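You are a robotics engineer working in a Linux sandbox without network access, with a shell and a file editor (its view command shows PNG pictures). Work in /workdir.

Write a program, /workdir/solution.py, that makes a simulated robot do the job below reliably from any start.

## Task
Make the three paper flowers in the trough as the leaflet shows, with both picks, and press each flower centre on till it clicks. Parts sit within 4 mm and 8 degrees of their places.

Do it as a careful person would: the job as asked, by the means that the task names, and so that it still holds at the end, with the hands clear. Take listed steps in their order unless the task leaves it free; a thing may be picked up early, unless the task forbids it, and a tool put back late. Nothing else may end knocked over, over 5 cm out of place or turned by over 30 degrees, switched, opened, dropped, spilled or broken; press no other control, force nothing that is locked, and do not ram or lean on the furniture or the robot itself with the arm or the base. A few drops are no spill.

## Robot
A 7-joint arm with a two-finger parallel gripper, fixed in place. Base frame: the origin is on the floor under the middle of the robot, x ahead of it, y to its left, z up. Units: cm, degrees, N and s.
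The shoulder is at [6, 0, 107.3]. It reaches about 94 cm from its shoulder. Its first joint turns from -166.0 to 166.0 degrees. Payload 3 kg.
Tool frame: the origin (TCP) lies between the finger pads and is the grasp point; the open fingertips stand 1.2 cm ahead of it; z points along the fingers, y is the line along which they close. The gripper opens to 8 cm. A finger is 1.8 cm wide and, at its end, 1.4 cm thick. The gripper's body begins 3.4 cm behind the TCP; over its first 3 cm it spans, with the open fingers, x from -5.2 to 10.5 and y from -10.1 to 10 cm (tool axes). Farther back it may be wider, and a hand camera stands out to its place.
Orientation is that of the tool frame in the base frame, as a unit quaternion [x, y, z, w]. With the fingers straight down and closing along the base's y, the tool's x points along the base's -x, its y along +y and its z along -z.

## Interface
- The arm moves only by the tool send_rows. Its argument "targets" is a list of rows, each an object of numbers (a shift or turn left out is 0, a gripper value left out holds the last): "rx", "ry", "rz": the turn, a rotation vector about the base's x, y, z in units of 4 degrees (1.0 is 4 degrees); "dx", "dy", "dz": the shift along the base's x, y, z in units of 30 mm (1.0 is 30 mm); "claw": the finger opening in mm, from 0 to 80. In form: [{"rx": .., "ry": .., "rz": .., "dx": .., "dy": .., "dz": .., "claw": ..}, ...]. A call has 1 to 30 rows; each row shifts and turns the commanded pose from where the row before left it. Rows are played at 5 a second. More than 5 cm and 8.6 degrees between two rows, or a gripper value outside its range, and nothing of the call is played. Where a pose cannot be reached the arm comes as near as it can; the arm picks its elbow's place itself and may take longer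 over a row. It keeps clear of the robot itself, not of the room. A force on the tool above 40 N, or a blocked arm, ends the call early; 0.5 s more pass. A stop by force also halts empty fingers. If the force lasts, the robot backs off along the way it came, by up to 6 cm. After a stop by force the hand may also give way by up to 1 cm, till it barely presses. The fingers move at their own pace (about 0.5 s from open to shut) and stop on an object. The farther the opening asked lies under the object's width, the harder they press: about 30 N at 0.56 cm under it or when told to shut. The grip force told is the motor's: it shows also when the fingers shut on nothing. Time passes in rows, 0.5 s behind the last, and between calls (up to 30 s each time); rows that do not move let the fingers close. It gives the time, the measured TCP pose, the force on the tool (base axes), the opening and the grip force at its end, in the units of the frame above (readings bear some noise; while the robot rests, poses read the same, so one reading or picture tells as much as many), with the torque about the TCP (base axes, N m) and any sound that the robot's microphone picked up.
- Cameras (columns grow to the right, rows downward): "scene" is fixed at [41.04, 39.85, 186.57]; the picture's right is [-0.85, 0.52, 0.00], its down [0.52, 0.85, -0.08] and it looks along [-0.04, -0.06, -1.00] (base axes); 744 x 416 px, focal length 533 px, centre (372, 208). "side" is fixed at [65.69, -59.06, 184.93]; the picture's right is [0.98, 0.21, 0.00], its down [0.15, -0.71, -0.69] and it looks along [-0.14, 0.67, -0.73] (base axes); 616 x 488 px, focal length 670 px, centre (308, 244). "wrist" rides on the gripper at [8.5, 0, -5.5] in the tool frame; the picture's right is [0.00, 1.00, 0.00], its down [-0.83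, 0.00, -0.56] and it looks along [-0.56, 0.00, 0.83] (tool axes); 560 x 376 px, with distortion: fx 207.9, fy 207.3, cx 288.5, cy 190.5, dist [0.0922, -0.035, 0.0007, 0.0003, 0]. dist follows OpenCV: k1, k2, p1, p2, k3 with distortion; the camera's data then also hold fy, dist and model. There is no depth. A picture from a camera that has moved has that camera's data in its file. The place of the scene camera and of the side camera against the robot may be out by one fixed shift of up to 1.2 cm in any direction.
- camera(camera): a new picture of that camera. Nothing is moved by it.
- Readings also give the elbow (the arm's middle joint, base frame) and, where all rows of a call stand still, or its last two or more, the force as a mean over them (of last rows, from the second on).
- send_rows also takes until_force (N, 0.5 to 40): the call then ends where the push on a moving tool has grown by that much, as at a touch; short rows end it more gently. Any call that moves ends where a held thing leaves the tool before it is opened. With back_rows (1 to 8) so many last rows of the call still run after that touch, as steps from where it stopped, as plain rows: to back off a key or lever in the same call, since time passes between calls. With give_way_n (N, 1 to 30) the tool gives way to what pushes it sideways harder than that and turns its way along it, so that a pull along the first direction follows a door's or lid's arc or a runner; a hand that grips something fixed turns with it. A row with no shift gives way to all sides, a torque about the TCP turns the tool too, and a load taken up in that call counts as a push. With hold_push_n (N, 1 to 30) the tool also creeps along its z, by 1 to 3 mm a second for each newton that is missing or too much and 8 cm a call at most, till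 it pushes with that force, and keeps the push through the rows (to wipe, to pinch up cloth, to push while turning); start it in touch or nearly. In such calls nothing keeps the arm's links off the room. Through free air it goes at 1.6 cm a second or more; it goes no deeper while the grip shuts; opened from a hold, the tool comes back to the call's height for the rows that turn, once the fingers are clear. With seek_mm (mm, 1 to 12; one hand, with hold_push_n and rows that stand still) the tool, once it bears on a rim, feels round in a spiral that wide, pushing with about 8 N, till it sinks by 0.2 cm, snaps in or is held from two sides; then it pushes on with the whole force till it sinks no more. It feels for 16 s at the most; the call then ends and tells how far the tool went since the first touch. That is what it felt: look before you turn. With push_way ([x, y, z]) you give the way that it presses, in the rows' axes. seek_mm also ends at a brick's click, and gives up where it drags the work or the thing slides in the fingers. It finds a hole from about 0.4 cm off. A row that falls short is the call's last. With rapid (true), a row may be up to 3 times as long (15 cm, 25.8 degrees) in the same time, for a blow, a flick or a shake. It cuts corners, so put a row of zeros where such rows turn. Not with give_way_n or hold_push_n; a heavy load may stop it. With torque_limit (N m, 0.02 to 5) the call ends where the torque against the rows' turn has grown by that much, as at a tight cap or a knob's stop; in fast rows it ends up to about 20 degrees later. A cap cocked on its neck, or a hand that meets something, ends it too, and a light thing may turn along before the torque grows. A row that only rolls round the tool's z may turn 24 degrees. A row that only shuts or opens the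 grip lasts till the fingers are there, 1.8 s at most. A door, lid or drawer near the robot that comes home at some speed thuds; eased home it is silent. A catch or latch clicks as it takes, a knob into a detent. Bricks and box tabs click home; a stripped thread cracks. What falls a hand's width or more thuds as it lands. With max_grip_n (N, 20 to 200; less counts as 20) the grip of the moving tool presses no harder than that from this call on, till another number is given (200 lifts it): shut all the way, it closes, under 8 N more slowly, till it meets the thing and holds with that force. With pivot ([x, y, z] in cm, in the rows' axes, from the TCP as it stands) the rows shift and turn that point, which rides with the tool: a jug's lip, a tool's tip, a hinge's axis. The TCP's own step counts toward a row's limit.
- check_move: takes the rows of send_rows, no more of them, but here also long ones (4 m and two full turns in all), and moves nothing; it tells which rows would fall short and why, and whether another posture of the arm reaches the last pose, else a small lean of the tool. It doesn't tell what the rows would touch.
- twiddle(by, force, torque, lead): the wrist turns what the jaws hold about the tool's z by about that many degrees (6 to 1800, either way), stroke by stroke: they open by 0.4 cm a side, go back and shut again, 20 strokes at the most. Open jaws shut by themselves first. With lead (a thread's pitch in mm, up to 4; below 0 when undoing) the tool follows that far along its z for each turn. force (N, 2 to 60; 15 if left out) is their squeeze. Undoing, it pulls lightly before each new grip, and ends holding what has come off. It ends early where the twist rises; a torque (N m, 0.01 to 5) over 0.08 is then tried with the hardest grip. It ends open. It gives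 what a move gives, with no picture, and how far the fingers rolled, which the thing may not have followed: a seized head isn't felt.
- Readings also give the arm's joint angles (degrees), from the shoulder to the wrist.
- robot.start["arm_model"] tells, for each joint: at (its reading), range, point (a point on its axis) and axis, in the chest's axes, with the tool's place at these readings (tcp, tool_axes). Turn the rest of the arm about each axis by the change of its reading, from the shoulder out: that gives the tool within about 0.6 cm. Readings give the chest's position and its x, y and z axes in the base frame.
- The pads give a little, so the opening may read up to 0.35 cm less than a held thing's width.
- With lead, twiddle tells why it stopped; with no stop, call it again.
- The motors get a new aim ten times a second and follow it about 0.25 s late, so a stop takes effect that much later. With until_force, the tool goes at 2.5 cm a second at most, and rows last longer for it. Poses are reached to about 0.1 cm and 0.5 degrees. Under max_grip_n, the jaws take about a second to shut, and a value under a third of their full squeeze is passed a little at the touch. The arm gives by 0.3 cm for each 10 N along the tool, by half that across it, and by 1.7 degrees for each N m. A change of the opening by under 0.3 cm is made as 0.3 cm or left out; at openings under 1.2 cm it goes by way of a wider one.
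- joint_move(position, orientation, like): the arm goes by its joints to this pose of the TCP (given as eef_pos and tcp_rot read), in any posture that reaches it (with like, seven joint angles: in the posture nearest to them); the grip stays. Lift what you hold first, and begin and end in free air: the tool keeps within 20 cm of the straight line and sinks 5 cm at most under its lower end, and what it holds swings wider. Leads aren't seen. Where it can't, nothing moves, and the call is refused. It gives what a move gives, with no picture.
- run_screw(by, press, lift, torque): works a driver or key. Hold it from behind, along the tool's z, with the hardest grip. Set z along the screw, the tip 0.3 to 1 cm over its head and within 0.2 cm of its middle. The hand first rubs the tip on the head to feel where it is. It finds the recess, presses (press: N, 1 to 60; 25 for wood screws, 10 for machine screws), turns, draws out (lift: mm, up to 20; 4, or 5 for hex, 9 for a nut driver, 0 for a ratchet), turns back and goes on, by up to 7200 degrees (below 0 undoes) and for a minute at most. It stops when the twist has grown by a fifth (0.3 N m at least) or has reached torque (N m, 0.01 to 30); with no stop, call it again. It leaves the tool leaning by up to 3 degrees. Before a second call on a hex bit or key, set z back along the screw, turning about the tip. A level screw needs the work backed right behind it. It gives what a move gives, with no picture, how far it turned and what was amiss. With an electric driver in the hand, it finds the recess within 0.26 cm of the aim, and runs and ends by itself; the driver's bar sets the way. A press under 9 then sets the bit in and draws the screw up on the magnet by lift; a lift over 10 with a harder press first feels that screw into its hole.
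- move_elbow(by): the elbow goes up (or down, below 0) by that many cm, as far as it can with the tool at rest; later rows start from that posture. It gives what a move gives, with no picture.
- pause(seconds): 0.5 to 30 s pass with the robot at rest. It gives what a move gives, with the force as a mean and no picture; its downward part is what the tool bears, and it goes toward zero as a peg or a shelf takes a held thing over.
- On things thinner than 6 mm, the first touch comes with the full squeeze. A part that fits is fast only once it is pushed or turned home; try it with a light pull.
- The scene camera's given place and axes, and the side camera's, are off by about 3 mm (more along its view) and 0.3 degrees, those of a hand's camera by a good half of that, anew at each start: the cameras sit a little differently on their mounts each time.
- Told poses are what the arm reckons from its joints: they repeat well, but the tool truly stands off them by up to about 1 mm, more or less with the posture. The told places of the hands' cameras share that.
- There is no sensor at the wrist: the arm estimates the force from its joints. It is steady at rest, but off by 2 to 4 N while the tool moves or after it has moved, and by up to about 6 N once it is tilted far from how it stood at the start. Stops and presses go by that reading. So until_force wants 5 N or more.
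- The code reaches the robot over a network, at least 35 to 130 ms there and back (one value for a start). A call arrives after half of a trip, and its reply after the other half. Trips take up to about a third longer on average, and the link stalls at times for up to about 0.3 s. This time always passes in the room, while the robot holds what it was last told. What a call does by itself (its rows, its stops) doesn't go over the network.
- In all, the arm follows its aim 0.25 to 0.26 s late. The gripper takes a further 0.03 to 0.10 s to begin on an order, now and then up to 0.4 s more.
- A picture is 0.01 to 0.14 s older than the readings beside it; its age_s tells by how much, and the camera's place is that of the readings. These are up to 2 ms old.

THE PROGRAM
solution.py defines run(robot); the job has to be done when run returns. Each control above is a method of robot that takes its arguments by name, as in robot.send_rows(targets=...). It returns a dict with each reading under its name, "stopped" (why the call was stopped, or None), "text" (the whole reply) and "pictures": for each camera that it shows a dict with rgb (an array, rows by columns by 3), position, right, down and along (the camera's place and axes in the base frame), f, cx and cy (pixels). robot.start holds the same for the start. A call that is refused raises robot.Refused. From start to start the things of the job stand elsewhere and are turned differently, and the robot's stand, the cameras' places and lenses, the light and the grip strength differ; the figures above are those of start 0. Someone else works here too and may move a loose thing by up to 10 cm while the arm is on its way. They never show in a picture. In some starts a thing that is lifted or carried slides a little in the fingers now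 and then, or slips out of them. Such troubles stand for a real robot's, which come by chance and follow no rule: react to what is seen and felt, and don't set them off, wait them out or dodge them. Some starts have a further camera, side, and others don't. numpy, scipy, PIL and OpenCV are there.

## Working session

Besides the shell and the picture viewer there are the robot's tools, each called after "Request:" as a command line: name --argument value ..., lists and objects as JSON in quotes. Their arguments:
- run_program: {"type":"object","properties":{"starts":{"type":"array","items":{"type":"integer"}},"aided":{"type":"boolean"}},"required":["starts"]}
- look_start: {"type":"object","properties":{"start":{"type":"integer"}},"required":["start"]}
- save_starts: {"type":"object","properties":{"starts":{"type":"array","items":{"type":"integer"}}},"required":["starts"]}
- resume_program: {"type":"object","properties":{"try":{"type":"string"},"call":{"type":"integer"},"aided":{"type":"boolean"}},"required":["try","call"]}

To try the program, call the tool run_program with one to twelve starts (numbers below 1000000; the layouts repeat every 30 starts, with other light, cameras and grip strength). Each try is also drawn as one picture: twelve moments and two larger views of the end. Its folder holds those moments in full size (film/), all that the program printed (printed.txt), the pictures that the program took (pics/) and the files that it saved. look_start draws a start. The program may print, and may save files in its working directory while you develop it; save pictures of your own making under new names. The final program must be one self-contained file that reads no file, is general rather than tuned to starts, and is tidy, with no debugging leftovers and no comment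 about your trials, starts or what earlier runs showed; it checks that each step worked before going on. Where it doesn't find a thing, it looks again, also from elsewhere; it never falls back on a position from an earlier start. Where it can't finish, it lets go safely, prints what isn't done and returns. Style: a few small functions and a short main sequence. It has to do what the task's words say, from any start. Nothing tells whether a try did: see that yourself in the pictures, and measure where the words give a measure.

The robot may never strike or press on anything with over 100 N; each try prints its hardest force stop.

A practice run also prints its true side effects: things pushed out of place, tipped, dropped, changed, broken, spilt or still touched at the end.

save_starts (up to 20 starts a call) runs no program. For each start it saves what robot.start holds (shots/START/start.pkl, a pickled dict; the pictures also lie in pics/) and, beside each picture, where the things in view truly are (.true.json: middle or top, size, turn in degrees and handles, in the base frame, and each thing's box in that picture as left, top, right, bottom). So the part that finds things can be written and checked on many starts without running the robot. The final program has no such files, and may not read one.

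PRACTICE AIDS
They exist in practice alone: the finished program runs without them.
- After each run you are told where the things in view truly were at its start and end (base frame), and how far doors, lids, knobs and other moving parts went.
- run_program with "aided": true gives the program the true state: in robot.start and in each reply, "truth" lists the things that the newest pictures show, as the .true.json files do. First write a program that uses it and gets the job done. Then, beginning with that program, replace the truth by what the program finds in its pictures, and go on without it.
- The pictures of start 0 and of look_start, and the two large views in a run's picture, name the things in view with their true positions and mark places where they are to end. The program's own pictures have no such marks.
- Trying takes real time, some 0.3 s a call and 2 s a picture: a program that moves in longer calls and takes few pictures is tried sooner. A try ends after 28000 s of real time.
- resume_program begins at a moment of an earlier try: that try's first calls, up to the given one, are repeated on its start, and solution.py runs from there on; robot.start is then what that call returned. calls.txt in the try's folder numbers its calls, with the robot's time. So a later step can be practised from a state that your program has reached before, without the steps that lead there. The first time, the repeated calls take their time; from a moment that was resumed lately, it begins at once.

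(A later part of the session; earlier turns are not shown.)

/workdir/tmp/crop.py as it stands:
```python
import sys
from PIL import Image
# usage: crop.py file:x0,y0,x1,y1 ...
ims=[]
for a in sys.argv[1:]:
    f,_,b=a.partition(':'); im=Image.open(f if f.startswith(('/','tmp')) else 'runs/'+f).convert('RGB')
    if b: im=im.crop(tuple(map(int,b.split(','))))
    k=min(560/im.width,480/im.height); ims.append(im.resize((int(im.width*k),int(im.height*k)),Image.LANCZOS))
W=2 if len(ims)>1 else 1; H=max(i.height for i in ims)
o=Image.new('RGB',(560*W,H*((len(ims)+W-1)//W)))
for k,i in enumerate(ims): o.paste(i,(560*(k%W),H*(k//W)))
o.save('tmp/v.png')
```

```bash
cd /workdir && sed -n 530,730p runs/060_start216/log.txt | cut -c1-200 | awk 'NR<22 || NR>60'
```

```text
    #420 t503 n1 [39.62 59.58 77.61] h114 j3 e[ 0.02 -0.01  0.03] F[-1.0, -0.6, 1.5] gap 5.4 0.1
    #421 t504 n1 [39.62 59.58 77.61] h114 j3 e[ 0.02 -0.01  0.03] F[-1.0, -0.6, 1.6] gap 5.4 0.4
    #422 t504 n1 [39.62 59.58 77.61] h114 j3 e[ 0.02 -0.01  0.03] F[-0.6, -0.9, 1.0] gap 5.92 0.2
    #423 t510 n1 [39.62 59.58 77.6 ] h114 j3 e[ 0.02 -0.01  0.02] F[-1.5, 0.1, 1.3] gap 5.44 0.4
    #424 t511 n1 [39.62 59.58 77.61] h114 j3 e[ 0.02 -0.01  0.03] F[-1.5, 0.1, 1.3] gap 5.44 0.5
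    #425 t512 n1 [39.62 59.58 77.61] h114 j3 e[ 0.02 -0.01  0.03] F[-1.6, 0.1, 1.4] gap 6.0 0.0
    #426 t513 n1 [39.62 59.58 77.61] h114 j3 e[ 0.02 -0.01  0.03] F[-1.5, 0.1, 1.3] gap 5.52 0.1
    #427 t513 n1 [39.62 59.58 77.61] h114 j3 e[ 0.02 -0.01  0.03] F[-1.6, 0.1, 1.3] gap 5.52 0.1
    #428 t514 n1 [39.62 59.58 77.61] h114 j3 e[ 0.02 -0.01  0.03] F[-1.6, 0.1, 1.3] gap 6.12 0.0
    #429 t515 n1 [39.62 59.58 77.61] h114 j3 e[ 0.02 -0.01  0.03] F[-1.6, 0.1, 1.3] gap 5.6 0.1
    #430 t517 n1 [39.62 59.58 77.61] h114 j3 e[ 0.02 -0.01  0.03] F[-1.6, 0.1, 1.3] gap 5.64 0.0
    #431 t518 n1 [39.62 59.58 77.61] h114 j3 e[ 0.02 -0.01  0.03] F[-1.5, 0.1, 1.3] gap 6.24 0.0
    #432 t519 n1 [39.62 59.58 77.61] h114 j3 e[ 0.02 -0.01  0.03] F[-1.5, 0.1, 1.3] gap 5.36 0.4
    #433 t519 n1 [39.62 59.58 77.61] h114 j3 e[ 0.02 -0.01  0.03] F[-1.5, 0.1, 1.4] gap 5.36 0.2
    #434 t520 n1 [39.62 59.58 77.61] h114 j3 e[ 0.02 -0.01  0.03] F[-1.5, 0.1, 1.4] gap 5.96 0.1
    #435 t522 n1 [39.62 59.58 77.62] h114 j3 e[ 0.02 -0.01  0.04] F[-1.5, 0.1, 1.4] gap 5.32 0.0
    #436 t523 n1 [39.63 59.58 77.62] h114 j3 e[ 0.03 -0.01  0.04] F[-1.6, 0.1, 1.4] gap 5.32 0.0
    #437 t524 n1 [39.62 59.58 77.62] h114 j3 e[ 0.02 -0.01  0.04] F[-1.6, -1.1, 0.8] gap 6.0 0.1
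    #438 t524 n1 [39.63 59.58 77.62] h114 j3 e[ 0.03 -0.01  0.04] F[-1.6, -0.7, 0.1] gap 5.52 0.0
    #439 t525 n1 [39.63 59.58 77.62] h114 j3 e[ 0.03 -0.01  0.04] F[-0.7, 0.3, 0.7] gap 5.52 0.0
    #440 t526 n1 [39.63 59.58 77.62] h114 j3 e[ 0.03 -0.01  0.04] F[-0.8, 0.3, 0.8] gap 6.12 0.1
    #480 t563 n1 [39.63 59.58 77.62] h114 j3 e[ 0.03 -0.01  0.04] F[-0.8, 0.3, 0.7] gap 5.24 0.0
    #481 t564 n1 [39.63 59.58 77.62] h114 j3 e[ 0.03 -0.01  0.04] F[-0.8, 0.3, 0.7] gap 5.24 0.0
    #482 t565 n1 [39.63 59.58 77.62] h114 j3 e[ 0.03 -0.01  0.04] F[-0.8, 0.3, 0.6] gap 5.92 0.0
    #483 t566 n1 [39.62 59.58 77.62] h114 j3 e[ 0.02 -0.01  0.04] F[-0.8, 0.3, 0.6] gap 5.2 0.0
    #484 t567 n1 [39.62 59.58 77.62] h114 j3 e[ 0.02 -0.01  0.04] F[-0.8, 0.3, 0.6] gap 5.2 0.0
    #485 t568 n1 [39.63 59.58 77.62] h114 j3 e[ 0.03 -0.01  0.04] F[-0.8, 0.3, 0.6] gap 6.0 0.0
TROUBLE the blue ring was not felt
    #486 t571 n12 [39.68 59.6  94.5 ] h114 j3 e[ 0.08  0.01 -0.  ] F[0.1, -0.4, 0.3] gap 6.0 0.0
    #487 t573 n9 [26.1  56.26 98.07] h71 j1 e[ 0.07 -0.02  0.07] F[0.2, -0.8, 1.6] gap 8.0 0.0
 p96 found blue ring 0.77 [39.52 59.57 76.3 ] yaw 24.2 tilt 0.0 
 p96 found white ring 0.76 [32.82 53.53 76.3 ] yaw 12.2 tilt 0.0 
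 p96 found orange ring 0.90 [27.16 59.83 76.3 ] yaw -2.9 tilt 0.0 
 p96 found purple ring 0.89 [21.45 66.11 76.3 ] yaw 24.0 tilt 0.0 
#488 PLAN blue ring 0.64 heading 114 lean 0
    #489 t576 n9 [33.24 56.81 91.74] h114 j3 e[0.02 0.07 0.04] F[-0.6, -0.5, -0.7] gap 6.2 0.1
    #490 t578 n4 [33.27 56.79 81.63] h114 j4 e[0.05 0.05 0.03] F[-0.9, -0.4, -0.4] gap 6.2 0.1
 p97 close blue ring 0.87 [39.47 59.56 76.3 ] yaw 25.6 tilt 2.6 
    #492 t579 n3 [39.67 59.59 81.59] h114 j2 e[ 0.06 -0.01 -0.01] F[-1.2, -0.8, 0.4] gap 6.2 0.1
    #493 t580 n1 [39.64 59.59 81.61] h114 j2 e[ 0.03 -0.01  0.01] F[-1.1, -0.8, 0.4] gap 6.2 0.1
 p98 close blue ring 0.90 [39.49 59.65 76.21] yaw 24.8 tilt 2.1 
    #495 t581 n1 [39.66 59.66 79.52] h115 j2 e[ 0.04 -0.01  0.01] F[-0.7, -0.9, -0.3] gap 6.2 0.1
    #496 t583 n2 [39.67 59.68 77.5 ] h115 j2 e[ 0.05  0.01 -0.01] F[-1.4, -0.2, 0.8] gap 6.2 0.1
    #497 t585 n9 [39.65 59.68 77.52] h115 j2 e[0.03 0.01 0.01] F[-0.7, -0.6, 0.1] gap 6.2 0.0
    #498 t586 n1 [39.66 59.68 77.53] h115 j2 e[0.04 0.01 0.02] F[-0.8, -0.6, 0.1] gap 5.4 0.0
    #499 t587 n1 [39.66 59.68 77.53] h115 j2 e[0.04 0.01 0.02] F[-0.8, -0.6, 0.2] gap 5.4 0.0
    #500 t588 n1 [39.66 59.68 77.53] h115 j2 e[0.04 0.01 0.02] F[-0.8, -0.5, 0.2] gap 5.92 0.1
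    #501 t589 n1 [39.66 59.68 77.53] h115 j2 e[0.04 0.01 0.02] F[-0.8, -0.6, 0.2] gap 5.4 0.1
    #502 t589 n1 [39.66 59.68 77.53] h115 j2 e[0.04 0.01 0.02] F[-0.8, -0.5, 0.2] gap 5.4 0.1
    #503 t590 n1 [39.66 59.68 77.53] h115 j2 e[0.04 0.01 0.02] F[-0.7, -0.5, 0.2] gap 6.0 0.1
    #504 t591 n1 [39.66 59.68 77.53] h115 j2 e[0.04 0.01 0.02] F[-0.8, -0.5, 0.2] gap 5.52 0.1
    #505 t592 n1 [39.66 59.68 77.53] h115 j2 e[0.04 0.01 0.02] F[-0.8, -0.6, 0.1] gap 5.52 0.0
    #506 t593 n1 [39.66 59.68 77.53] h115 j2 e[0.04 0.01 0.02] F[-0.7, -0.6, 0.1] gap 6.08 0.0
    #507 t594 n1 [39.66 59.68 77.53] h115 j2 e[0.04 0.01 0.02] F[-0.7, -0.6, 0.1] gap 5.6 0.0
    #508 t595 n1 [39.66 59.68 77.53] h115 j2 e[0.04 0.01 0.02] F[-0.7, -0.5, 0.1] gap 5.64 0.0
    #509 t595 n1 [39.66 59.68 77.53] h115 j2 e[0.04 0.01 0.02] F[-0.7, -0.6, 0.1] gap 6.24 0.0
    #510 t596 n1 [39.66 59.68 77.53] h115 j2 e[0.04 0.01 0.02] F[-0.7, -0.6, 0.1] gap 5.32 0.0
    #511 t597 n1 [39.66 59.68 77.53] h115 j2 e[0.04 0.01 0.02] F[-0.8, -0.6, 0.1] gap 5.32 0.1
    #512 t598 n1 [39.66 59.68 77.53] h115 j2 e[0.04 0.01 0.02] F[-0.7, -0.6, 0.1] gap 5.92 0.1
    #513 t599 n1 [39.66 59.68 77.53] h115 j2 e[0.04 0.01 0.02] F[-0.7, -0.6, 0.1] gap 5.44 0.1
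    #514 t599 n1 [39.66 59.68 77.53] h115 j2 e[0.04 0.01 0.02] F[-0.7, -0.5, 0.1] gap 5.44 0.1
    #515 t600 n1 [39.66 59.68 77.53] h115 j2 e[0.04 0.01 0.02] F[-0.8, -0.6, 0.2] gap 6.04 0.1
    #516 t602 n1 [39.66 59.68 77.53] h115 j2 e[0.04 0.01 0.02] F[-0.9, -0.6, 0.2] gap 5.24 0.1
    #517 t603 n1 [39.66 59.68 77.53] h115 j2 e[0.04 0.01 0.02] F[-0.9, -0.7, 0.1] gap 5.24 0.4
    #518 t604 n1 [39.66 59.68 77.53] h115 j2 e[0.04 0.01 0.02] F[-0.8, -0.6, 0.1] gap 6.12 0.0
    #519 t605 n1 [39.66 59.67 77.53] h115 j2 e[0.04 0.   0.02] F[-0.8, -0.5, 0.1] gap 5.32 0.1
    #520 t606 n1 [39.67 59.67 77.53] h115 j2 e[0.05 0.   0.02] F[-0.8, -0.6, 0.2] gap 5.32 0.2
    #521 t606 n1 [39.67 59.67 77.53] h115 j2 e[0.05 0.   0.02] F[-0.8, -0.6, 0.1] gap 6.24 0.0
    #522 t607 n1 [39.67 59.67 77.53] h115 j2 e[0.05 0.   0.02] F[-0.8, -0.6, 0.1] gap 5.32 0.1
    #523 t608 n1 [39.66 59.67 77.53] h115 j2 e[0.04 0.   0.02] F[-0.8, -0.6, 0.1] gap 5.32 0.0
    #524 t609 n1 [39.66 59.67 77.53] h115 j2 e[0.04 0.   0.02] F[-0.7, -0.6, 0.2] gap 5.92 0.1
    #525 t610 n1 [39.67 59.67 77.53] h115 j2 e[0.05 0.   0.02] F[-0.8, -0.6, 0.1] gap 5.44 0.0
    #526 t610 n1 [39.67 59.67 77.53] h115 j2 e[0.05 0.   0.02] F[-0.8, -0.6, 0.1] gap 5.44 0.0
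    #527 t611 n1 [39.66 59.67 77.53] h115 j2 e[0.04 0.   0.02] F[-0.8, -0.6, 0.2] gap 6.0 0.0
    #528 t612 n1 [39.66 59.67 77.53] h115 j2 e[0.04 0.   0.02] F[-0.7, -0.6, 0.2] gap 5.52 0.1
    #529 t613 n1 [39.67 59.67 77.53] h115 j2 e[0.05 0.   0.02] F[-0.7, -0.7, 0.1] gap 5.52 0.1
    #530 t614 n1 [39.66 59.67 77.53] h115 j2 e[0.04 0.   0.02] F[-0.6, -0.6, 0.1] gap 6.12 0.1
    #531 t615 n1 [39.66 59.67 77.53] h115 j2 e[0.04 0.   0.02] F[-0.7, -0.6, 0.2] gap 5.32 0.0
    #532 t616 n1 [39.67 59.67 77.53] h115 j2 e[0.05 0.   0.02] F[-0.7, -0.6, 0.2] gap 5.32 0.0
    #533 t617 n1 [39.66 59.67 77.53] h115 j2 e[0.04 0.   0.02] F[-0.7, -0.6, 0.2] gap 6.24 0.1
    #534 t618 n1 [39.66 59.68 77.53] h115 j2 e[0.04 0.01 0.02] F[-0.7, -0.6, 0.2] gap 5.32 0.1
    #535 t618 n1 [39.66 59.67 77.53] h115 j2 e[0.04 0.   0.02] F[-0.7, -0.6, 0.1] gap 5.32 0.0
    #536 t620 n1 [39.66 59.67 77.53] h115 j2 e[0.04 0.   0.02] F[-0.8, -0.6, 0.2] gap 5.92 0.2
    #537 t620 n1 [39.66 59.67 77.53] h115 j2 e[0.04 0.   0.02] F[-0.7, -0.6, 0.2] gap 5.4 0.1
    #538 t621 n1 [39.67 59.67 77.53] h115 j2 e[0.05 0.   0.02] F[-0.7, -0.5, 0.2] gap 5.4 0.0
    #539 t622 n1 [39.66 59.67 77.53] h115 j2 e[0.04 0.   0.02] F[-0.7, -0.6, 0.1] gap 6.0 0.0
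    #540 t624 n1 [39.66 59.67 77.53] h115 j2 e[0.04 0.   0.02] F[-0.9, -0.6, 0.2] gap 5.2 0.3
    #541 t625 n1 [39.66 59.67 77.53] h115 j2 e[0.04 0.   0.02] F[-1.0, -0.7, 0.2] gap 5.2 0.6
 p99 rest blue ring 0.80 [0.04 0.11 1.32] change [0.06 0.02 0.  ] 
    #543 t626 n5 [39.62 59.67 81.2 ] h115 j3 e[ 0.    0.   -0.01] F[-0.1, -0.3, 1.2] gap 5.2 0.1
    #544 t628 n5 [40.34 50.06 81.25] h91 j-1 e[0.02 0.01 0.04] F[-1.0, -0.1, 1.9] gap 5.2 0.0
    #545 t630 n4 [40.33 50.05 91.86] h91 j-3 e[0.01 0.   0.04] F[0.4, -0.5, -0.3] gap 5.2 0.1
    #546 t632 n11 [45.59 23.66 91.81] h37 j-15 e[ 0.08 -0.04 -0.01] F[0.0, 0.2, 0.6] gap 5.2 0.1
    #547 t633 n1 [45.57 23.7  91.81] h37 j-15 e[0.06 0.   0.01] F[0.1, 0.2, 0.6] gap 5.2 0.0
 p100 held blue ring 0.01 [-0.    0.12  1.39] change [-0.01  0.    0.07] [-0.2  -0.43 -0.12] 
TROUBLE the blue ring is not in the hand
 p101 held blue ring 0.00 [0.   0.12 1.39] change [-0.    0.    0.07] [-0.22 -0.22 -0.33] 
    #550 t635 n1 [45.57 23.7  91.81] h37 j-15 e[0.06 0.   0.01] F[0.1, 0.3, 0.6] gap 6.2 0.0
    #551 t636 n1 [45.57 23.7  91.81] h37 j-15 e[0.06 0.   0.01] F[0.1, 0.3, 0.6] gap 7.8 0.1
    #552 t638 n4 [45.55 23.7  94.78] h37 j-15 e[ 0.04  0.   -0.02] F[-0.2, -0.3, -1.0] gap 7.8 0.1
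    #553 t638 n1 [45.55 23.71 94.82] h37 j-15 e[0.04 0.01 0.02] F[-0.7, -0.5, -0.7] gap 7.8 0.1
    #554 t642 n13 [26.12 56.24 98.02] h70 j1 e[0.02 0.01 0.02] F[-0.9, -0.3, 0.7] gap 7.8 0.1
 p102 found blue ring 0.77 [39.57 59.6  76.3 ] yaw 23.9 tilt 0.0 
 p102 found white ring 0.80 [32.81 53.53 76.3 ] yaw 12.1 tilt 0.0 
 p102 found orange ring 0.89 [27.15 59.83 76.3 ] yaw -2.9 tilt 0.0 
 p102 found purple ring 0.88 [21.45 66.1  76.3 ] yaw 24.2 tilt 0.0 
    #556 t645 n9 [36.88 58.31 94.99] h26 j-6 e[ 0.03 -0.03 -0.01] F[-0.9, -1.0, 1.3] gap 7.8 0.2
    #558 t649 n15 [39.87 56.7  95.02] h96 j3 e[0.04 0.03 0.02] F[-0.6, -0.1, -0.4] gap 7.8 0.0
 p104 found blue ring 0.78 [39.53 59.61 76.28] yaw 24.0 tilt 3.5 
    #560 t653 n15 [41.83 60.71 91.65] h26 j-7 e[-0.    0.01 -0.05] F[-0.8, -0.5, 0.0] gap 7.8 0.1
    #561 t654 n3 [41.89 60.69 82.94] h26 j-7 e[ 0.06 -0.01 -0.06] F[-1.2, 0.5, 1.2] gap 7.8 0.2
    #563 t656 n3 [41.82 60.71 91.69] h26 j-8 e[-0.01  0.01 -0.01] F[-0.6, -0.4, -0.4] gap 7.8 0.1
    #564 t659 n14 [39.5  62.04 91.74] h96 j4 e[ 0.09 -0.03  0.04] F[-0.6, 0.4, 0.2] gap 7.8 0.1
    #565 t660 n3 [39.48 62.07 82.99] h96 j4 e[ 0.07  0.   -0.01] F[-1.3, -0.6, 0.7] gap 7.8 0.0
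 p106 close blue ring 0.80 [39.5  59.59 76.32] yaw 23.9 tilt 4.3 
#566 PLAN blue ring 0.55 heading 114 lean 0
    #567 t662 n3 [39.42 62.03 91.75] h96 j5 e[ 0.01 -0.04  0.05] F[-0.2, 1.0, -0.8] gap 7.8 0.0
    #568 t664 n4 [33.27 56.84 91.77] h114 j10 e[-0.01  0.02  0.07] F[-1.5, -0.3, 0.9] gap 6.32 0.1
    #569 t665 n4 [33.3  56.87 81.61] h114 j7 e[ 0.02  0.05 -0.  ] F[0.5, -1.0, 0.4] gap 6.32 0.0
 p107 close blue ring 0.91 [39.56 59.64 76.31] yaw 25.9 tilt 2.9 
    #571 t666 n3 [39.71 59.62 81.6 ] h114 j7 e[ 0.03 -0.04 -0.01] F[-0.1, -0.3, 0.2] gap 6.32 0.0
    #572 t667 n1 [39.7  59.61 81.63] h114 j7 e[ 0.02 -0.05  0.02] F[-0.2, 0.7, 0.2] gap 6.32 0.1
 p108 close blue ring 0.84 [39.59 59.68 76.25] yaw 25.3 tilt 2.1 
    #574 t668 n1 [39.72 59.76 79.64] h115 j7 e[0.01 0.05 0.09] F[0.5, -0.2, 1.3] gap 6.32 0.1
    #575 t670 n3 [39.72 59.75 77.53] h115 j7 e[ 0.01  0.04 -0.02] F[-0.2, -0.3, 0.2] gap 6.32 0.0
    #576 t672 n9 [39.68 59.72 77.54] h115 j7 e[-0.03  0.01 -0.01] F[-1.0, -0.7, 0.8] gap 6.32 0.0
    #577 t673 n1 [39.72 59.73 77.55] h115 j7 e[ 0.01  0.02 -0.  ] F[-0.2, -0.7, 0.2] gap 5.4 0.0
    #578 t674 n1 [39.73 59.73 77.56] h115 j7 e[0.02 0.02 0.01] F[-0.2, -0.7, 0.2] gap 5.4 0.1
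    #579 t675 n1 [39.73 59.73 77.56] h115 j7 e[0.02 0.02 0.01] F[-0.2, -0.8, 0.1] gap 5.92 0.1
    #580 t676 n1 [39.73 59.73 77.56] h115 j7 e[0.02 0.02 0.01] F[-0.2, -0.8, 0.1] gap 5.4 0.0
    #581 t677 n1 [39.73 59.73 77.56] h115 j7 e[0.02 0.02 0.01] F[-0.2, -0.8, 0.2] gap 5.4 0.1
    #582 t678 n1 [39.73 59.73 77.56] h115 j7 e[0.02 0.02 0.01] F[-0.2, -0.7, 0.1] gap 6.0 0.0
    #583 t679 n1 [39.73 59.73 77.56] h115 j7 e[0.02 0.02 0.01] F[-0.2, -0.7, 0.2] gap 5.52 0.1
    #584 t680 n1 [39.73 59.73 77.56] h115 j7 e[0.02 0.02 0.01] F[-0.1, -0.7, 0.2] gap 5.52 0.1
    #585 t680 n1 [39.73 59.73 77.56] h115 j7 e[0.02 0.02 0.01] F[-0.2, -0.8, 0.2] gap 6.08 0.0
    #586 t682 n1 [39.72 59.73 77.56] h115 j7 e[0.01 0.02 0.01] F[-0.6, -1.0, 0.3] gap 5.28 0.1
    #587 t683 n1 [39.72 59.73 77.56] h115 j7 e[0.01 0.02 0.01] F[-0.7, -1.1, 0.3] gap 5.28 0.2
    #588 t684 n1 [39.72 59.73 77.57] h115 j7 e[0.01 0.02 0.02] F[-0.2, -0.7, 0.2] gap 6.2 0.0
    #589 t685 n1 [39.72 59.73 77.56] h115 j7 e[0.01 0.02 0.01] F[-0.3, -0.8, 0.2] gap 5.28 0.1
    #590 t686 n1 [39.72 59.73 77.57] h115 j7 e[0.01 0.02 0.02] F[-0.4, -0.8, 0.2] gap 5.28 0.2
    #591 t687 n1 [39.72 59.73 77.57] h115 j7 e[0.01 0.02 0.02] F[-0.2, -0.7, 0.2] gap 5.92 0.1
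    #592 t688 n1 [39.72 59.73 77.57] h115 j7 e[0.01 0.02 0.02] F[-0.2, -0.8, 0.3] gap 5.4 0.2
    #593 t688 n1 [39.72 59.73 77.57] h115 j7 e[0.01 0.02 0.02] F[-0.2, -0.7, 0.3] gap 5.4 0.1
    #594 t689 n1 [39.72 59.73 77.57] h115 j7 e[0.01 0.02 0.02] F[-0.2, -0.7, 0.2] gap 6.0 0.1
    #595 t691 n1 [39.7  59.72 77.57] h115 j7 e[-0.01  0.01  0.02] F[-0.7, -1.1, 0.3] gap 5.2 1.0
    #596 t692 n1 [39.71 59.72 77.57] h115 j7 e[0.   0.01 0.02] F[-0.7, -1.1, 0.3] gap 5.2 0.5
 p109 rest blue ring 0.70 [0.09 0.12 1.32] change [0.08 0.03 0.  ] 
    #598 t694 n5 [39.71 59.73 81.31] h115 j7 e[0.   0.02 0.06] F[-0.9, -0.1, 1.2] gap 5.2 0.0
    #599 t695 n5 [40.46 50.08 81.29] h91 j2 e[0.06 0.   0.04] F[-0.4, 0.5, 0.6] gap 5.2 0.1
    #600 t697 n4 [40.39 50.13 91.8 ] h91 j3 e[-0.01  0.05 -0.02] F[-0.3, 1.1, 0.4] gap 5.2 0.1
    #601 t700 n11 [45.58 23.7  91.83] h38 j-9 e[ 0.02 -0.03  0.01] F[-0.7, 0.2, 1.0] gap 5.2 0.1
 p110 held blue ring 0.00 [0.04 0.13 1.38] change [-0.    0.    0.06] [-0.19 -0.2  -0.2 ] 
TROUBLE the blue ring is not in the hand
 p111 held blue ring 0.01 [0.04 0.13 1.41] change [-0.01  0.    0.09] [-0.27 -0.31 -0.29] 
    #604 t702 n1 [45.57 23.73 91.83] h37 j-9 e[0.01 0.   0.01] F[-0.5, 0.0, 1.4] gap 6.2 0.0
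    #605 t703 n1 [45.57 23.73 91.83] h37 j-9 e[0.01 0.   0.01] F[-0.5, 0.0, 1.4] gap 7.8 0.1
    #606 t704 n4 [45.57 23.72 94.9 ] h37 j-9 e[ 0.01 -0.01  0.08] F[-0.4, -0.1, 1.1] gap 7.8 0.1
    #607 t705 n1 [45.57 23.72 94.87] h37 j-9 e[ 0.01 -0.01  0.05] F[-0.4, -0.1, 1.0] gap 7.8 0.2
    #608 t708 n13 [26.08 56.26 98.02] h71 j8 e[-0.02  0.02  0.02] F[-1.7, -0.3, 0.9] gap 7.8 0.1
 p112 found blue ring 0.78 [39.63 59.65 76.29] yaw 25.2 tilt 0.0 
 p112 found white ring 0.81 [32.89 53.58 76.3 ] yaw 12.6 tilt 0.0 
 p112 found orange ring 0.88 [27.22 59.87 76.3 ] yaw -2.5 tilt 0.0 
```

```bash
cd /workdir && grep -n "blue ring\|TROUBLE\|PLAN" runs/060_start216/log.txt | sed -n 1,90p | cut -c1-170 | grep -v found; ls runs/060_start216/ | grep -i "blue\|d09[3-9]\|d10[01]"; sed -n 518,530p runs/060_start216/log.txt | cut -c1-200
```

```text
14:#10 PLAN red pick 0.35 heading 45 lean 0
57:#41 PLAN teal pick 0.39 heading 45 lean 0
100:#73 PLAN dark green stem 0.03 heading 60 lean 0
156:#113 PLAN light brown stem 0.08 heading 60 lean 0
195:#143 PLAN light green stem 0.03 heading 60 lean 0
242:#218 PLAN green leaves 2.12 heading 122 lean 0
297:#253 PLAN green leaves 0.15 heading 137 lean 0
347:#285 PLAN green leaves 0.18 heading 152 lean 0
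391:#315 PLAN pink ring 0.30 heading 102 lean 0
451:#362 PLAN yellow ring 0.50 heading 114 lean 0
520:#410 PLAN blue ring 0.67 heading 114 lean 0
523: p94 close blue ring 0.97 [39.49 59.53 76.3 ] yaw 24.0 tilt 0.2 
526: p95 close blue ring 0.98 [39.51 59.56 76.28] yaw 24.1 tilt 0.3 
596:TROUBLE the blue ring was not felt
603:#488 PLAN blue ring 0.64 heading 114 lean 0
606: p97 close blue ring 0.87 [39.47 59.56 76.3 ] yaw 25.6 tilt 2.6 
609: p98 close blue ring 0.90 [39.49 59.65 76.21] yaw 24.8 tilt 2.1 
657: p99 rest blue ring 0.80 [0.04 0.11 1.32] change [0.06 0.02 0.  ] 
663: p100 held blue ring 0.01 [-0.    0.12  1.39] change [-0.01  0.    0.07] [-0.2  -0.43 -0.12] 
664:TROUBLE the blue ring is not in the hand
665: p101 held blue ring 0.00 [0.   0.12 1.39] change [-0.    0.    0.07] [-0.22 -0.22 -0.33] 
683: p106 close blue ring 0.80 [39.5  59.59 76.32] yaw 23.9 tilt 4.3 
684:#566 PLAN blue ring 0.55 heading 114 lean 0
688: p107 close blue ring 0.91 [39.56 59.64 76.31] yaw 25.9 tilt 2.9 
691: p108 close blue ring 0.84 [39.59 59.68 76.25] yaw 25.3 tilt 2.1 
715: p109 rest blue ring 0.70 [0.09 0.12 1.32] change [0.08 0.03 0.  ] 
720: p110 held blue ring 0.00 [0.04 0.13 1.38] change [-0.    0.    0.06] [-0.19 -0.2  -0.2 ] 
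721:TROUBLE the blue ring is not in the hand
722: p111 held blue ring 0.01 [0.04 0.13 1.41] change [-0.01  0.    0.09] [-0.27 -0.31 -0.29] 
740: p116 close blue ring 0.82 [39.62 59.68 76.25] yaw 25.6 tilt 4.1 
741:#620 PLAN blue ring 0.47 heading 116 lean 0
745: p117 close blue ring 0.94 [39.61 59.73 76.24] yaw 26.8 tilt 2.6 
748: p118 close blue ring 0.82 [39.62 59.76 76.2 ] yaw 26.2 tilt 2.0 
784: p119 rest blue ring 0.74 [0.03 0.12 1.27] change [0.06 0.03 0.  ] 
789: p120 held blue ring 0.00 [-0.    0.12  1.3 ] change [-0.    0.    0.03] [-0.07 -0.23 -0.1 ] 
790:TROUBLE the blue ring is not in the hand
791: p121 held blue ring 0.00 [-0.    0.12  1.31] change [-0.01  0.    0.04] [-0.11 -0.31 -0.17] 
809: p126 close blue ring 0.79 [39.6  59.66 76.32] yaw 26.2 tilt 3.9 
810:#686 PLAN blue ring 0.51 heading 116 lean 0
814: p127 close blue ring 0.83 [39.61 59.63 76.31] yaw 27.6 tilt 2.7 
817: p128 close blue ring 0.86 [39.63 59.76 76.21] yaw 26.9 tilt 2.5 
853: p129 rest blue ring 0.79 [0.03 0.1  1.34] change [0.01 0.01 0.  ] 
858: p130 held blue ring 0.00 [0.05 0.11 1.39] change [0.01 0.01 0.05] [-0.18  0.74 -0.45] 
859:TROUBLE the blue ring is not in the hand
860: p131 held blue ring 0.01 [0.05 0.1  1.35] change [0.02 0.01 0.01] [-0.06  0.81 -0.24] 
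878: p136 close blue ring 0.84 [39.68 59.77 76.21] yaw 27.1 tilt 3.5 
879:#752 PLAN blue ring 0.42 heading 117 lean 0
883: p137 close blue ring 0.92 [39.61 59.83 76.2 ] yaw 28.7 tilt 2.7 
886: p138 close blue ring 0.91 [39.63 59.89 76.14] yaw 28.1 tilt 2.4 
949: p139 rest blue ring 0.72 [0.03 0.07 1.27] change [ 0.06 -0.02  0.  ] 
955: p140 held blue ring 0.79 [0.   0.08 1.3 ] change [0.   0.02 0.02] [-0.28  0.04 -0.12] 
961: p141 held blue ring 0.77 [0.   0.08 1.3 ] change [-0. -0.  0.] [ 0.47 -0.08  0.14] 
966: p142 held blue ring 0.76 [0.   0.09 1.3 ] change [ 0.    0.01 -0.  ] [-0.18  0.05 -0.2 ] 
971: p143 held blue ring 0.77 [0.   0.08 1.3 ] change [-0. -0.  0.] [ 0.14 -0.02  0.12] 
976: p144 held blue ring 0.77 [0.   0.08 1.3 ] change [-0.   -0.01 -0.  ] [ 0.02 -0.02 -0.01] 
981: p145 held blue ring 0.78 [0.   0.08 1.3 ] change [ 0.  0. -0.] [-0.04  0.03 -0.04] 
986: p146 held blue ring 0.77 [0.   0.08 1.29] change [ 0.    0.   -0.01] [-0.38  0.05 -0.03] 
988: p147 held blue ring 0.74 [0.   0.08 1.29] change [-0. -0.  0.] [ 0.03 -0.04  0.05] 
997: p148 check blue ring 0.77 [41.91 28.67 84.83] yaw -122.0 tilt 2.1 
998:sits blue ring -0.19 4.4
1001: p149 close blue ring 0.64 [41.67 28.64 85.01] yaw -123.0 tilt 2.8 
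1004: p150 close blue ring 0.71 [41.89 28.61 84.89] yaw -123.1 tilt 0.9 
1042: p151 check blue ring 0.77 [41.91 28.64 84.82] yaw -122.1 tilt 2.6 
1043:sits blue ring -0.19 4.2
1046: p152 close blue ring 0.62 [41.67 28.62 85.01] yaw -122.8 tilt 2.7 
1049: p153 close blue ring 0.82 [41.9  28.63 84.86] yaw -123.3 tilt 1.3 
1119:TROUBLE the blue ring was not felt
1121:#969 PLAN blue ring 0.05 heading 75 lean 0
1124: p154 close blue ring 0.70 [41.81 28.72 84.86] yaw -122.6 tilt 2.1 
1127: p155 close blue ring 0.81 [41.91 28.72 84.77] yaw -122.7 tilt 1.7 
1190: p156 rest blue ring 0.70 [ 0.06 -0.08  1.32] change [0.04 0.01 0.  ] 
1195: p157 held blue ring 0.77 [ 0.03 -0.06  1.34] change [0.   0.02 0.02] [-0.28  0.05  0.21] 
1201: p158 held blue ring 0.73 [ 0.04 -0.05  1.33] change [ 0.    0.01 -0.01] [0.2  0.09 0.33] 
1206: p159 held blue ring 0.71 [ 0.04 -0.06  1.32] change [ 0.01 -0.01 -0.01] [0.56 0.28 0.17] 
1211: p160 held blue ring 0.78 [ 0.03 -0.07  1.34] change [-0.01 -0.01  0.02] [-0.44 -0.49 -0.68] 
d094_close_blue_ring.jpg
d095_close_blue_ring.jpg
d097_close_blue_ring.jpg
d098_close_blue_ring.jpg
d100_held.jpg
d101_held.jpg
d106_close_blue_ring.jpg
d107_close_blue_ring.jpg
d108_close_blue_ring.jpg
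d116_close_blue_ring.jpg
d117_close_blue_ring.jpg
d118_close_blue_ring.jpg
d126_close_blue_ring.jpg
d127_close_blue_ring.jpg
d128_close_blue_ring.jpg
d136_close_blue_ring.jpg
d137_close_blue_ring.jpg
d138_close_blue_ring.jpg
d148_check_blue_ring.jpg
d149_close_blue_ring.jpg
d150_close_blue_ring.jpg
d151_check_blue_ring.jpg
d152_close_blue_ring.jpg
d153_close_blue_ring.jpg
d154_close_blue_ring.jpg
d155_close_blue_ring.jpg
d162_check_blue_ring.jpg
d163_close_blue_ring.jpg
d164_close_blue_ring.jpg
d165_check_blue_ring.jpg
d258_check_blue_ring.jpg
d261_check_blue_ring.jpg
 p93 found orange ring 0.89 [27.08 59.88 76.3 ] yaw 42.0 tilt 0.0 
 p93 found purple ring 0.91 [21.39 66.15 76.3 ] yaw 24.3 tilt 0.0 
#410 PLAN blue ring 0.67 heading 114 lean 0
    #411 t493 n9 [33.18 56.75 91.69] h114 j4 e[ 0.07 -0.04 -0.01] F[-0.7, -0.3, 0.2] gap 6.2 0.1
    #412 t494 n4 [33.1  56.82 81.58] h114 j2 e[-0.01  0.03 -0.02] F[0.3, -0.4, 1.8] gap 6.2 0.0
 p94 close blue ring 0.97 [39.49 59.53 76.3 ] yaw 24.0 tilt 0.2 
    #414 t496 n3 [39.54 59.63 81.63] h114 j2 e[0.03 0.01 0.03] F[0.2, 0.6, 0.6] gap 6.2 0.1
    #415 t496 n1 [39.54 59.62 81.62] h114 j2 e[0.03 0.   0.02] F[0.5, 0.1, 0.3] gap 6.2 0.1
 p95 close blue ring 0.98 [39.51 59.56 76.28] yaw 24.1 tilt 0.3 
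    #417 t498 n1 [39.61 59.6  79.6 ] h114 j3 e[0.01 0.01 0.02] F[0.4, -0.9, 1.6] gap 6.2 0.1
    #418 t499 n3 [39.63 59.59 77.58] h114 j3 e[ 0.03  0.   -0.  ] F[-0.7, -1.2, 1.4] gap 6.2 0.1
    #419 t501 n9 [39.63 59.58 77.61] h114 j3 e[ 0.03 -0.01  0.03] F[-0.2, -0.1, -0.6] gap 6.2 0.0
    #420 t503 n1 [39.62 59.58 77.61] h114 j3 e[ 0.02 -0.01  0.03] F[-1.0, -0.6, 1.5] gap 5.4 0.1
```

```bash
cd /workdir && sed -n 530,596p runs/060_start216/log.txt | grep -o "gap .*" | paste - - - ; python3 tmp/crop.py 060_start216/d095_close_blue_ring.jpg 060_start216/d098_close_blue_ring.jpg 060_start216/d138_close_blue_ring.jpg 060_start216/d153_close_blue_ring.jpg
```

```text
gap 5.4 0.1	gap 5.4 0.4	gap 5.92 0.2
gap 5.44 0.4	gap 5.44 0.5	gap 6.0 0.0
gap 5.52 0.1	gap 5.52 0.1	gap 6.12 0.0
gap 5.6 0.1	gap 5.64 0.0	gap 6.24 0.0
gap 5.36 0.4	gap 5.36 0.2	gap 5.96 0.1
gap 5.32 0.0	gap 5.32 0.0	gap 6.0 0.1
gap 5.52 0.0	gap 5.52 0.0	gap 6.12 0.1
gap 5.32 0.0	gap 5.32 0.0	gap 6.24 0.0
gap 5.32 0.1	gap 5.32 0.1	gap 5.92 0.1
gap 5.4 0.1	gap 5.4 0.1	gap 6.0 0.1
gap 5.28 0.1	gap 5.28 0.1	gap 6.08 0.0
gap 5.28 0.0	gap 5.28 0.1	gap 6.2 0.1
gap 5.28 0.0	gap 5.28 0.1	gap 5.92 0.1
gap 5.4 0.0	gap 5.4 0.1	gap 6.0 0.1
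gap 5.52 0.0	gap 5.52 0.0	gap 6.08 0.0
gap 5.2 0.0	gap 5.2 0.0	gap 6.32 0.1
gap 5.28 0.1	gap 5.28 0.1	gap 5.88 0.0
gap 5.4 0.0	gap 5.44 0.0	gap 6.04 0.1
gap 5.24 0.0	gap 5.24 0.1	gap 6.12 0.2
gap 5.24 0.1	gap 5.24 0.1	gap 6.24 0.0
gap 5.24 0.0	gap 5.24 0.0	gap 5.92 0.0
gap 5.2 0.0	gap 5.2 0.0	gap 6.0 0.0
```

View /workdir/tmp/v.png

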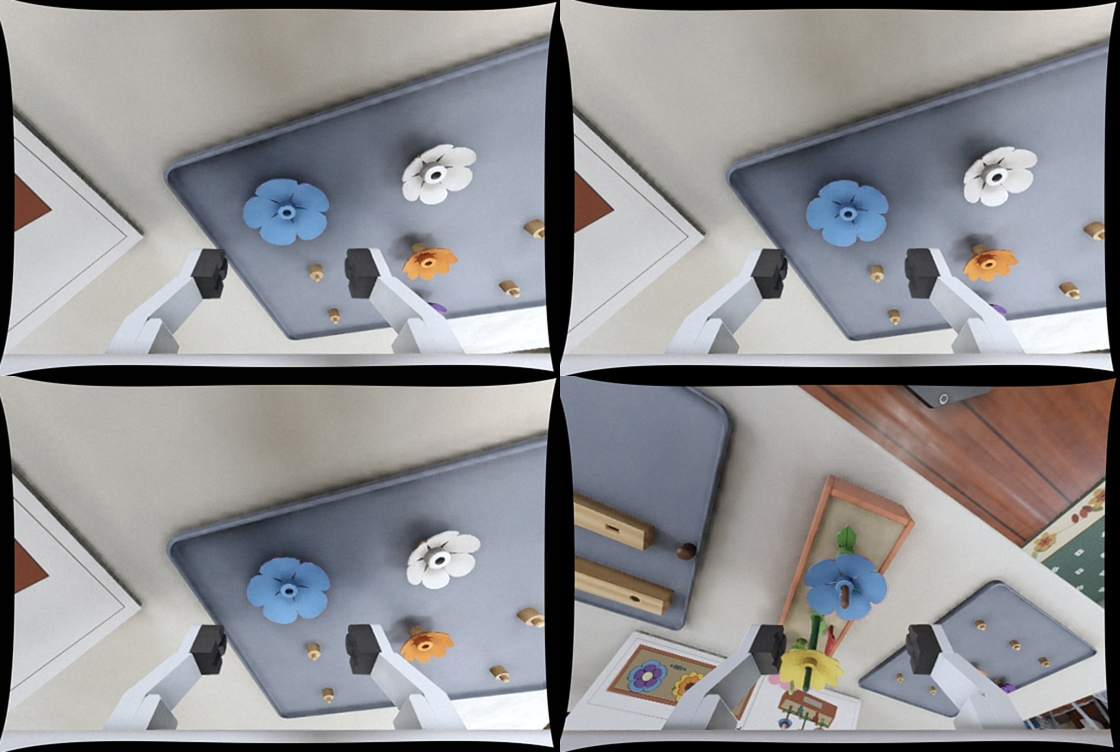

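```bash
cd /workdir && ls runs/060_start216/ | grep -v "^d[0-9]"; python3 tmp/crop.py 060_start216/d095_close_blue_ring.jpg:450,320,700,520 060_start216/d098_close_blue_ring.jpg:450,320,700,520 060_start216/d138_close_blue_ring.jpg:450,320,700,520 060_start216/d153_close_blue_ring.jpg:450,320,700,520; sed -n 890,950p runs/060_start216/log.txt | grep -o "gap .*" | paste - - -; echo;  sed -n 1008,1040p runs/060_start216/log.txt | grep -o "gap .*" | paste - - - 
```

```text
calls.txt
film
film.png
log.txt
pics
printed.txt
solution.py
gap 5.4 0.1	gap 5.4 0.1	gap 5.92 0.1
gap 5.4 0.2	gap 5.4 0.0	gap 6.0 0.0
gap 5.52 0.1	gap 5.52 0.1	gap 6.12 0.1
gap 5.4 0.1	gap 5.4 0.0	gap 6.2 0.1
gap 5.4 0.0	gap 5.4 0.1	gap 5.92 0.0
gap 5.4 0.0	gap 5.4 0.1	gap 6.0 0.1
gap 5.52 0.0	gap 5.52 0.1	gap 6.12 0.1
gap 5.32 0.5	gap 5.32 0.1	gap 6.24 0.1
gap 5.32 0.2	gap 5.32 0.2	gap 5.92 0.0
gap 5.44 0.0	gap 5.44 0.0	gap 6.0 0.1
gap 5.32 0.1	gap 5.32 0.1	gap 6.12 0.1
gap 5.32 0.2	gap 5.32 0.0	gap 6.24 0.1
gap 5.32 0.0	gap 5.32 0.1	gap 5.92 0.0
gap 5.24 0.0	gap 5.24 0.0	gap 6.04 0.1
gap 5.24 0.0	gap 5.24 0.5	gap 6.16 0.0
gap 5.24 0.0	gap 5.24 0.0	gap 6.24 0.0
gap 5.24 0.0	gap 5.24 0.1	gap 5.92 0.1
gap 5.44 0.1	gap 5.44 0.1	gap 6.08 0.0
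gap 5.24 0.0	gap 5.24 0.1	gap 6.16 0.1
gap 5.16 0.8	gap 5.16 0.5	gap 5.16 1.2

gap 5.36 0.0	gap 5.36 0.1	gap 5.96 0.1
gap 5.48 0.1	gap 5.48 0.0	gap 6.08 0.0
gap 5.28 0.0	gap 5.28 0.1	gap 6.16 0.1
gap 5.36 0.1	gap 5.36 0.2	gap 6.24 0.2
gap 5.36 0.0	gap 5.36 0.0	gap 5.96 0.2
gap 5.44 0.1	gap 5.44 0.2	gap 6.04 0.1
gap 5.28 0.0	gap 5.28 0.1	gap 6.16 0.1
gap 5.28 0.3	gap 5.28 0.1	gap 6.24 0.1
gap 5.28 0.5	gap 5.28 0.4	gap 5.28 1.0
gap 6.24 0.1	gap 7.84 0.0	gap 7.84 0.1
gap 7.84 0.0	gap 7.84 0.0	
```

View /workdir/tmp/v.png

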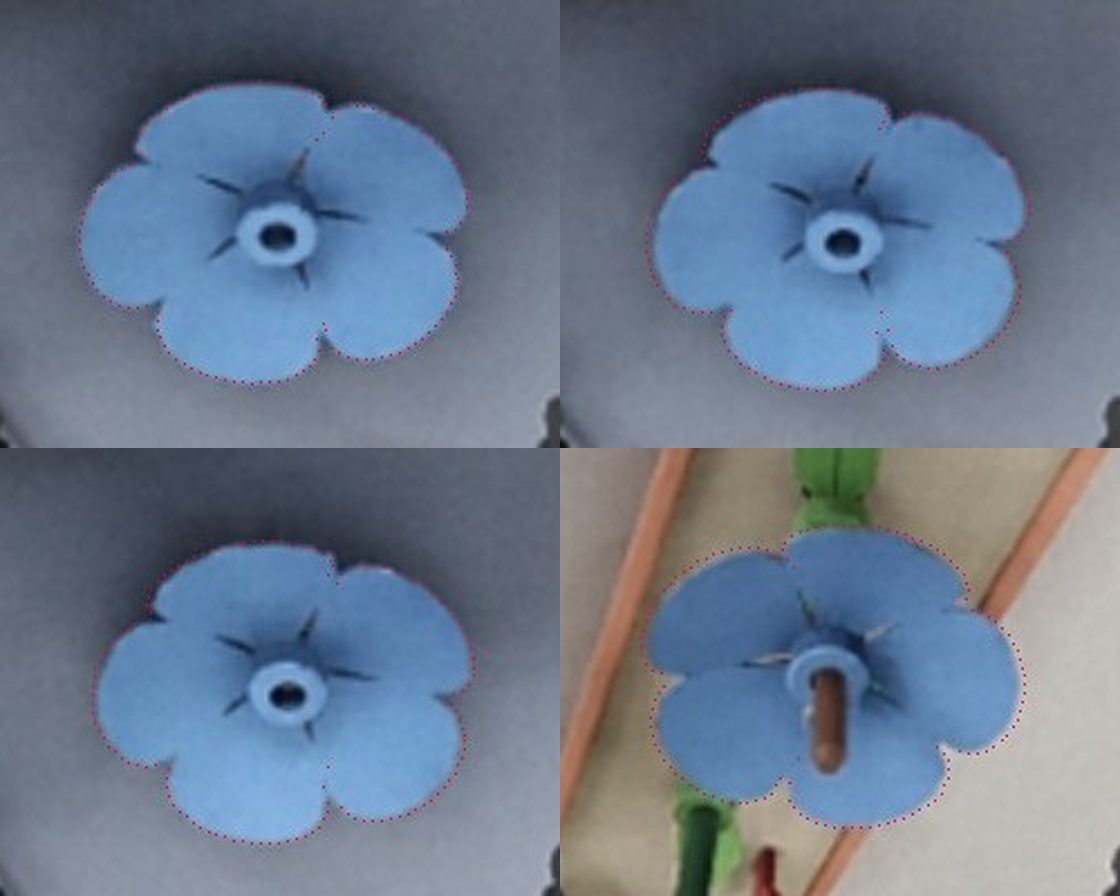

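```bash
cd /workdir && ls runs | cut -d_ -f1 | sort | uniq -c | tail -22 | paste - - - - - - ; grep -H "TROUBLE" runs/0{5[0-9],60}_*/log.txt | grep -i "ring" | sed 's/runs.//; s/.log.txt:TROUBLE//' | sort | uniq -c | head -70; cat tmp/fails.py | head -30
```

```text
     12 039	      1 040	      1 041	     10 042	     12 043	      8 044
      1 045	      4 046	      3 047	      3 048	     12 049	      1 050
      3 051	     12 052	      1 053	     12 054	      1 055	     12 056
     12 057	     12 058	     12 059	      8 060		
      1 053_start1 the orange ring did not go on
      1 053_start1 the orange ring is not in the hand
      1 053_start1 the purple ring is not in the hand
      1 053_start1 the white ring did not go on
      1 053_start1 the yellow ring did not go on
      1 053_start1 the yellow ring is not in the hand
      1 054_start150 the purple ring did not go on
      1 056_start157 the yellow ring did not go on
      1 056_start164 the yellow ring was not felt
      1 057_start10 the pink ring is not in the hand
      1 057_start14 the blue ring is not in the hand
      1 057_start14 the pink ring is not in the hand
      1 057_start14 the purple ring did not go on
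      1 057_start14 the purple ring is not in the hand
      1 057_start14 the white ring is not in the hand
      1 057_start17 the purple ring is not in the hand
      1 057_start17 the yellow ring is not in the hand
      1 057_start19 the orange ring did not go on
      1 057_start19 the orange ring is not in the hand
      1 057_start19 the pink ring is not in the hand
      1 057_start2 the blue ring is not in the hand
      1 057_start22 the blue ring is not in the hand
      1 057_start22 the orange ring did not go on
      1 057_start22 the orange ring is not in the hand
      1 057_start22 the pink ring is not in the hand
      1 057_start26 the blue ring is not in the hand
      1 057_start26 the orange ring is not in the hand
      2 057_start26 the pink ring is not in the hand
      1 057_start28 the blue ring is not in the hand
      1 057_start28 the orange ring did not go on
      1 057_start28 the yellow ring is not in the hand
      1 057_start5 the pink ring is not in the hand
     11 057_start5 the place of the blue ring was not seen
      1 057_start5 the white ring is not in the hand
      1 057_start5 the white ring was not found
      1 057_start5 the yellow ring is not in the hand
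      1 057_start8 the orange ring is not in the hand
      1 057_start9 the yellow ring is not in the hand
      1 058_start168 the white ring did not go on
      1 059_start183 the orange ring did not go on
      1 059_start184 the orange ring did not go on
      1 059_start190 the purple ring did not go on
      1 060_start213 the purple ring is not in the hand
      5 060_start213 the purple ring was not found
      4 060_start216 the blue ring is not in the hand
      2 060_start216 the blue ring was not felt
      2 060_start273 the orange ring did not go on
import sys,glob,re,itertools
for d in sorted(glob.glob(f'runs/{sys.argv[1]}_*')):
    L=open(d+'/log.txt').read().split('\n')
    drops=[i for i,l in enumerate(L) if l.startswith('DROP')]
    for i,l in enumerate(L):
        if l.startswith('FAILED'):
            j=max([k for k in drops if k<i] or [0]); print(d[5:],L[j][:80],'lines',j,i)
            ev=[]
            for x in L[j:i]:
                if x.startswith('TROUBLE'): ev.append('T:'+x[8:].replace('the ','')[:40])
                elif 'PLAN' in x: ev.append('P'+' '.join(x.split()[-5:]).split(' ',0)[0].replace('heading ','h').replace(' lean ','l') if 'None' not in x else 'P-')
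            print('    ',' | '.join(k+('*%d'%n if n>1 else '') for k,n in ((k,len(list(g))) for k,g in itertools.groupby(ev)))[:420])
            c=[x for x in L[j:i] if ' close ' in x or ' found ' in x and ' '.join(L[j].split()[1:3]) in x and 'None' not in x]
            for x in c[:1]+c[-1:]: print('      ',x[:140])
```

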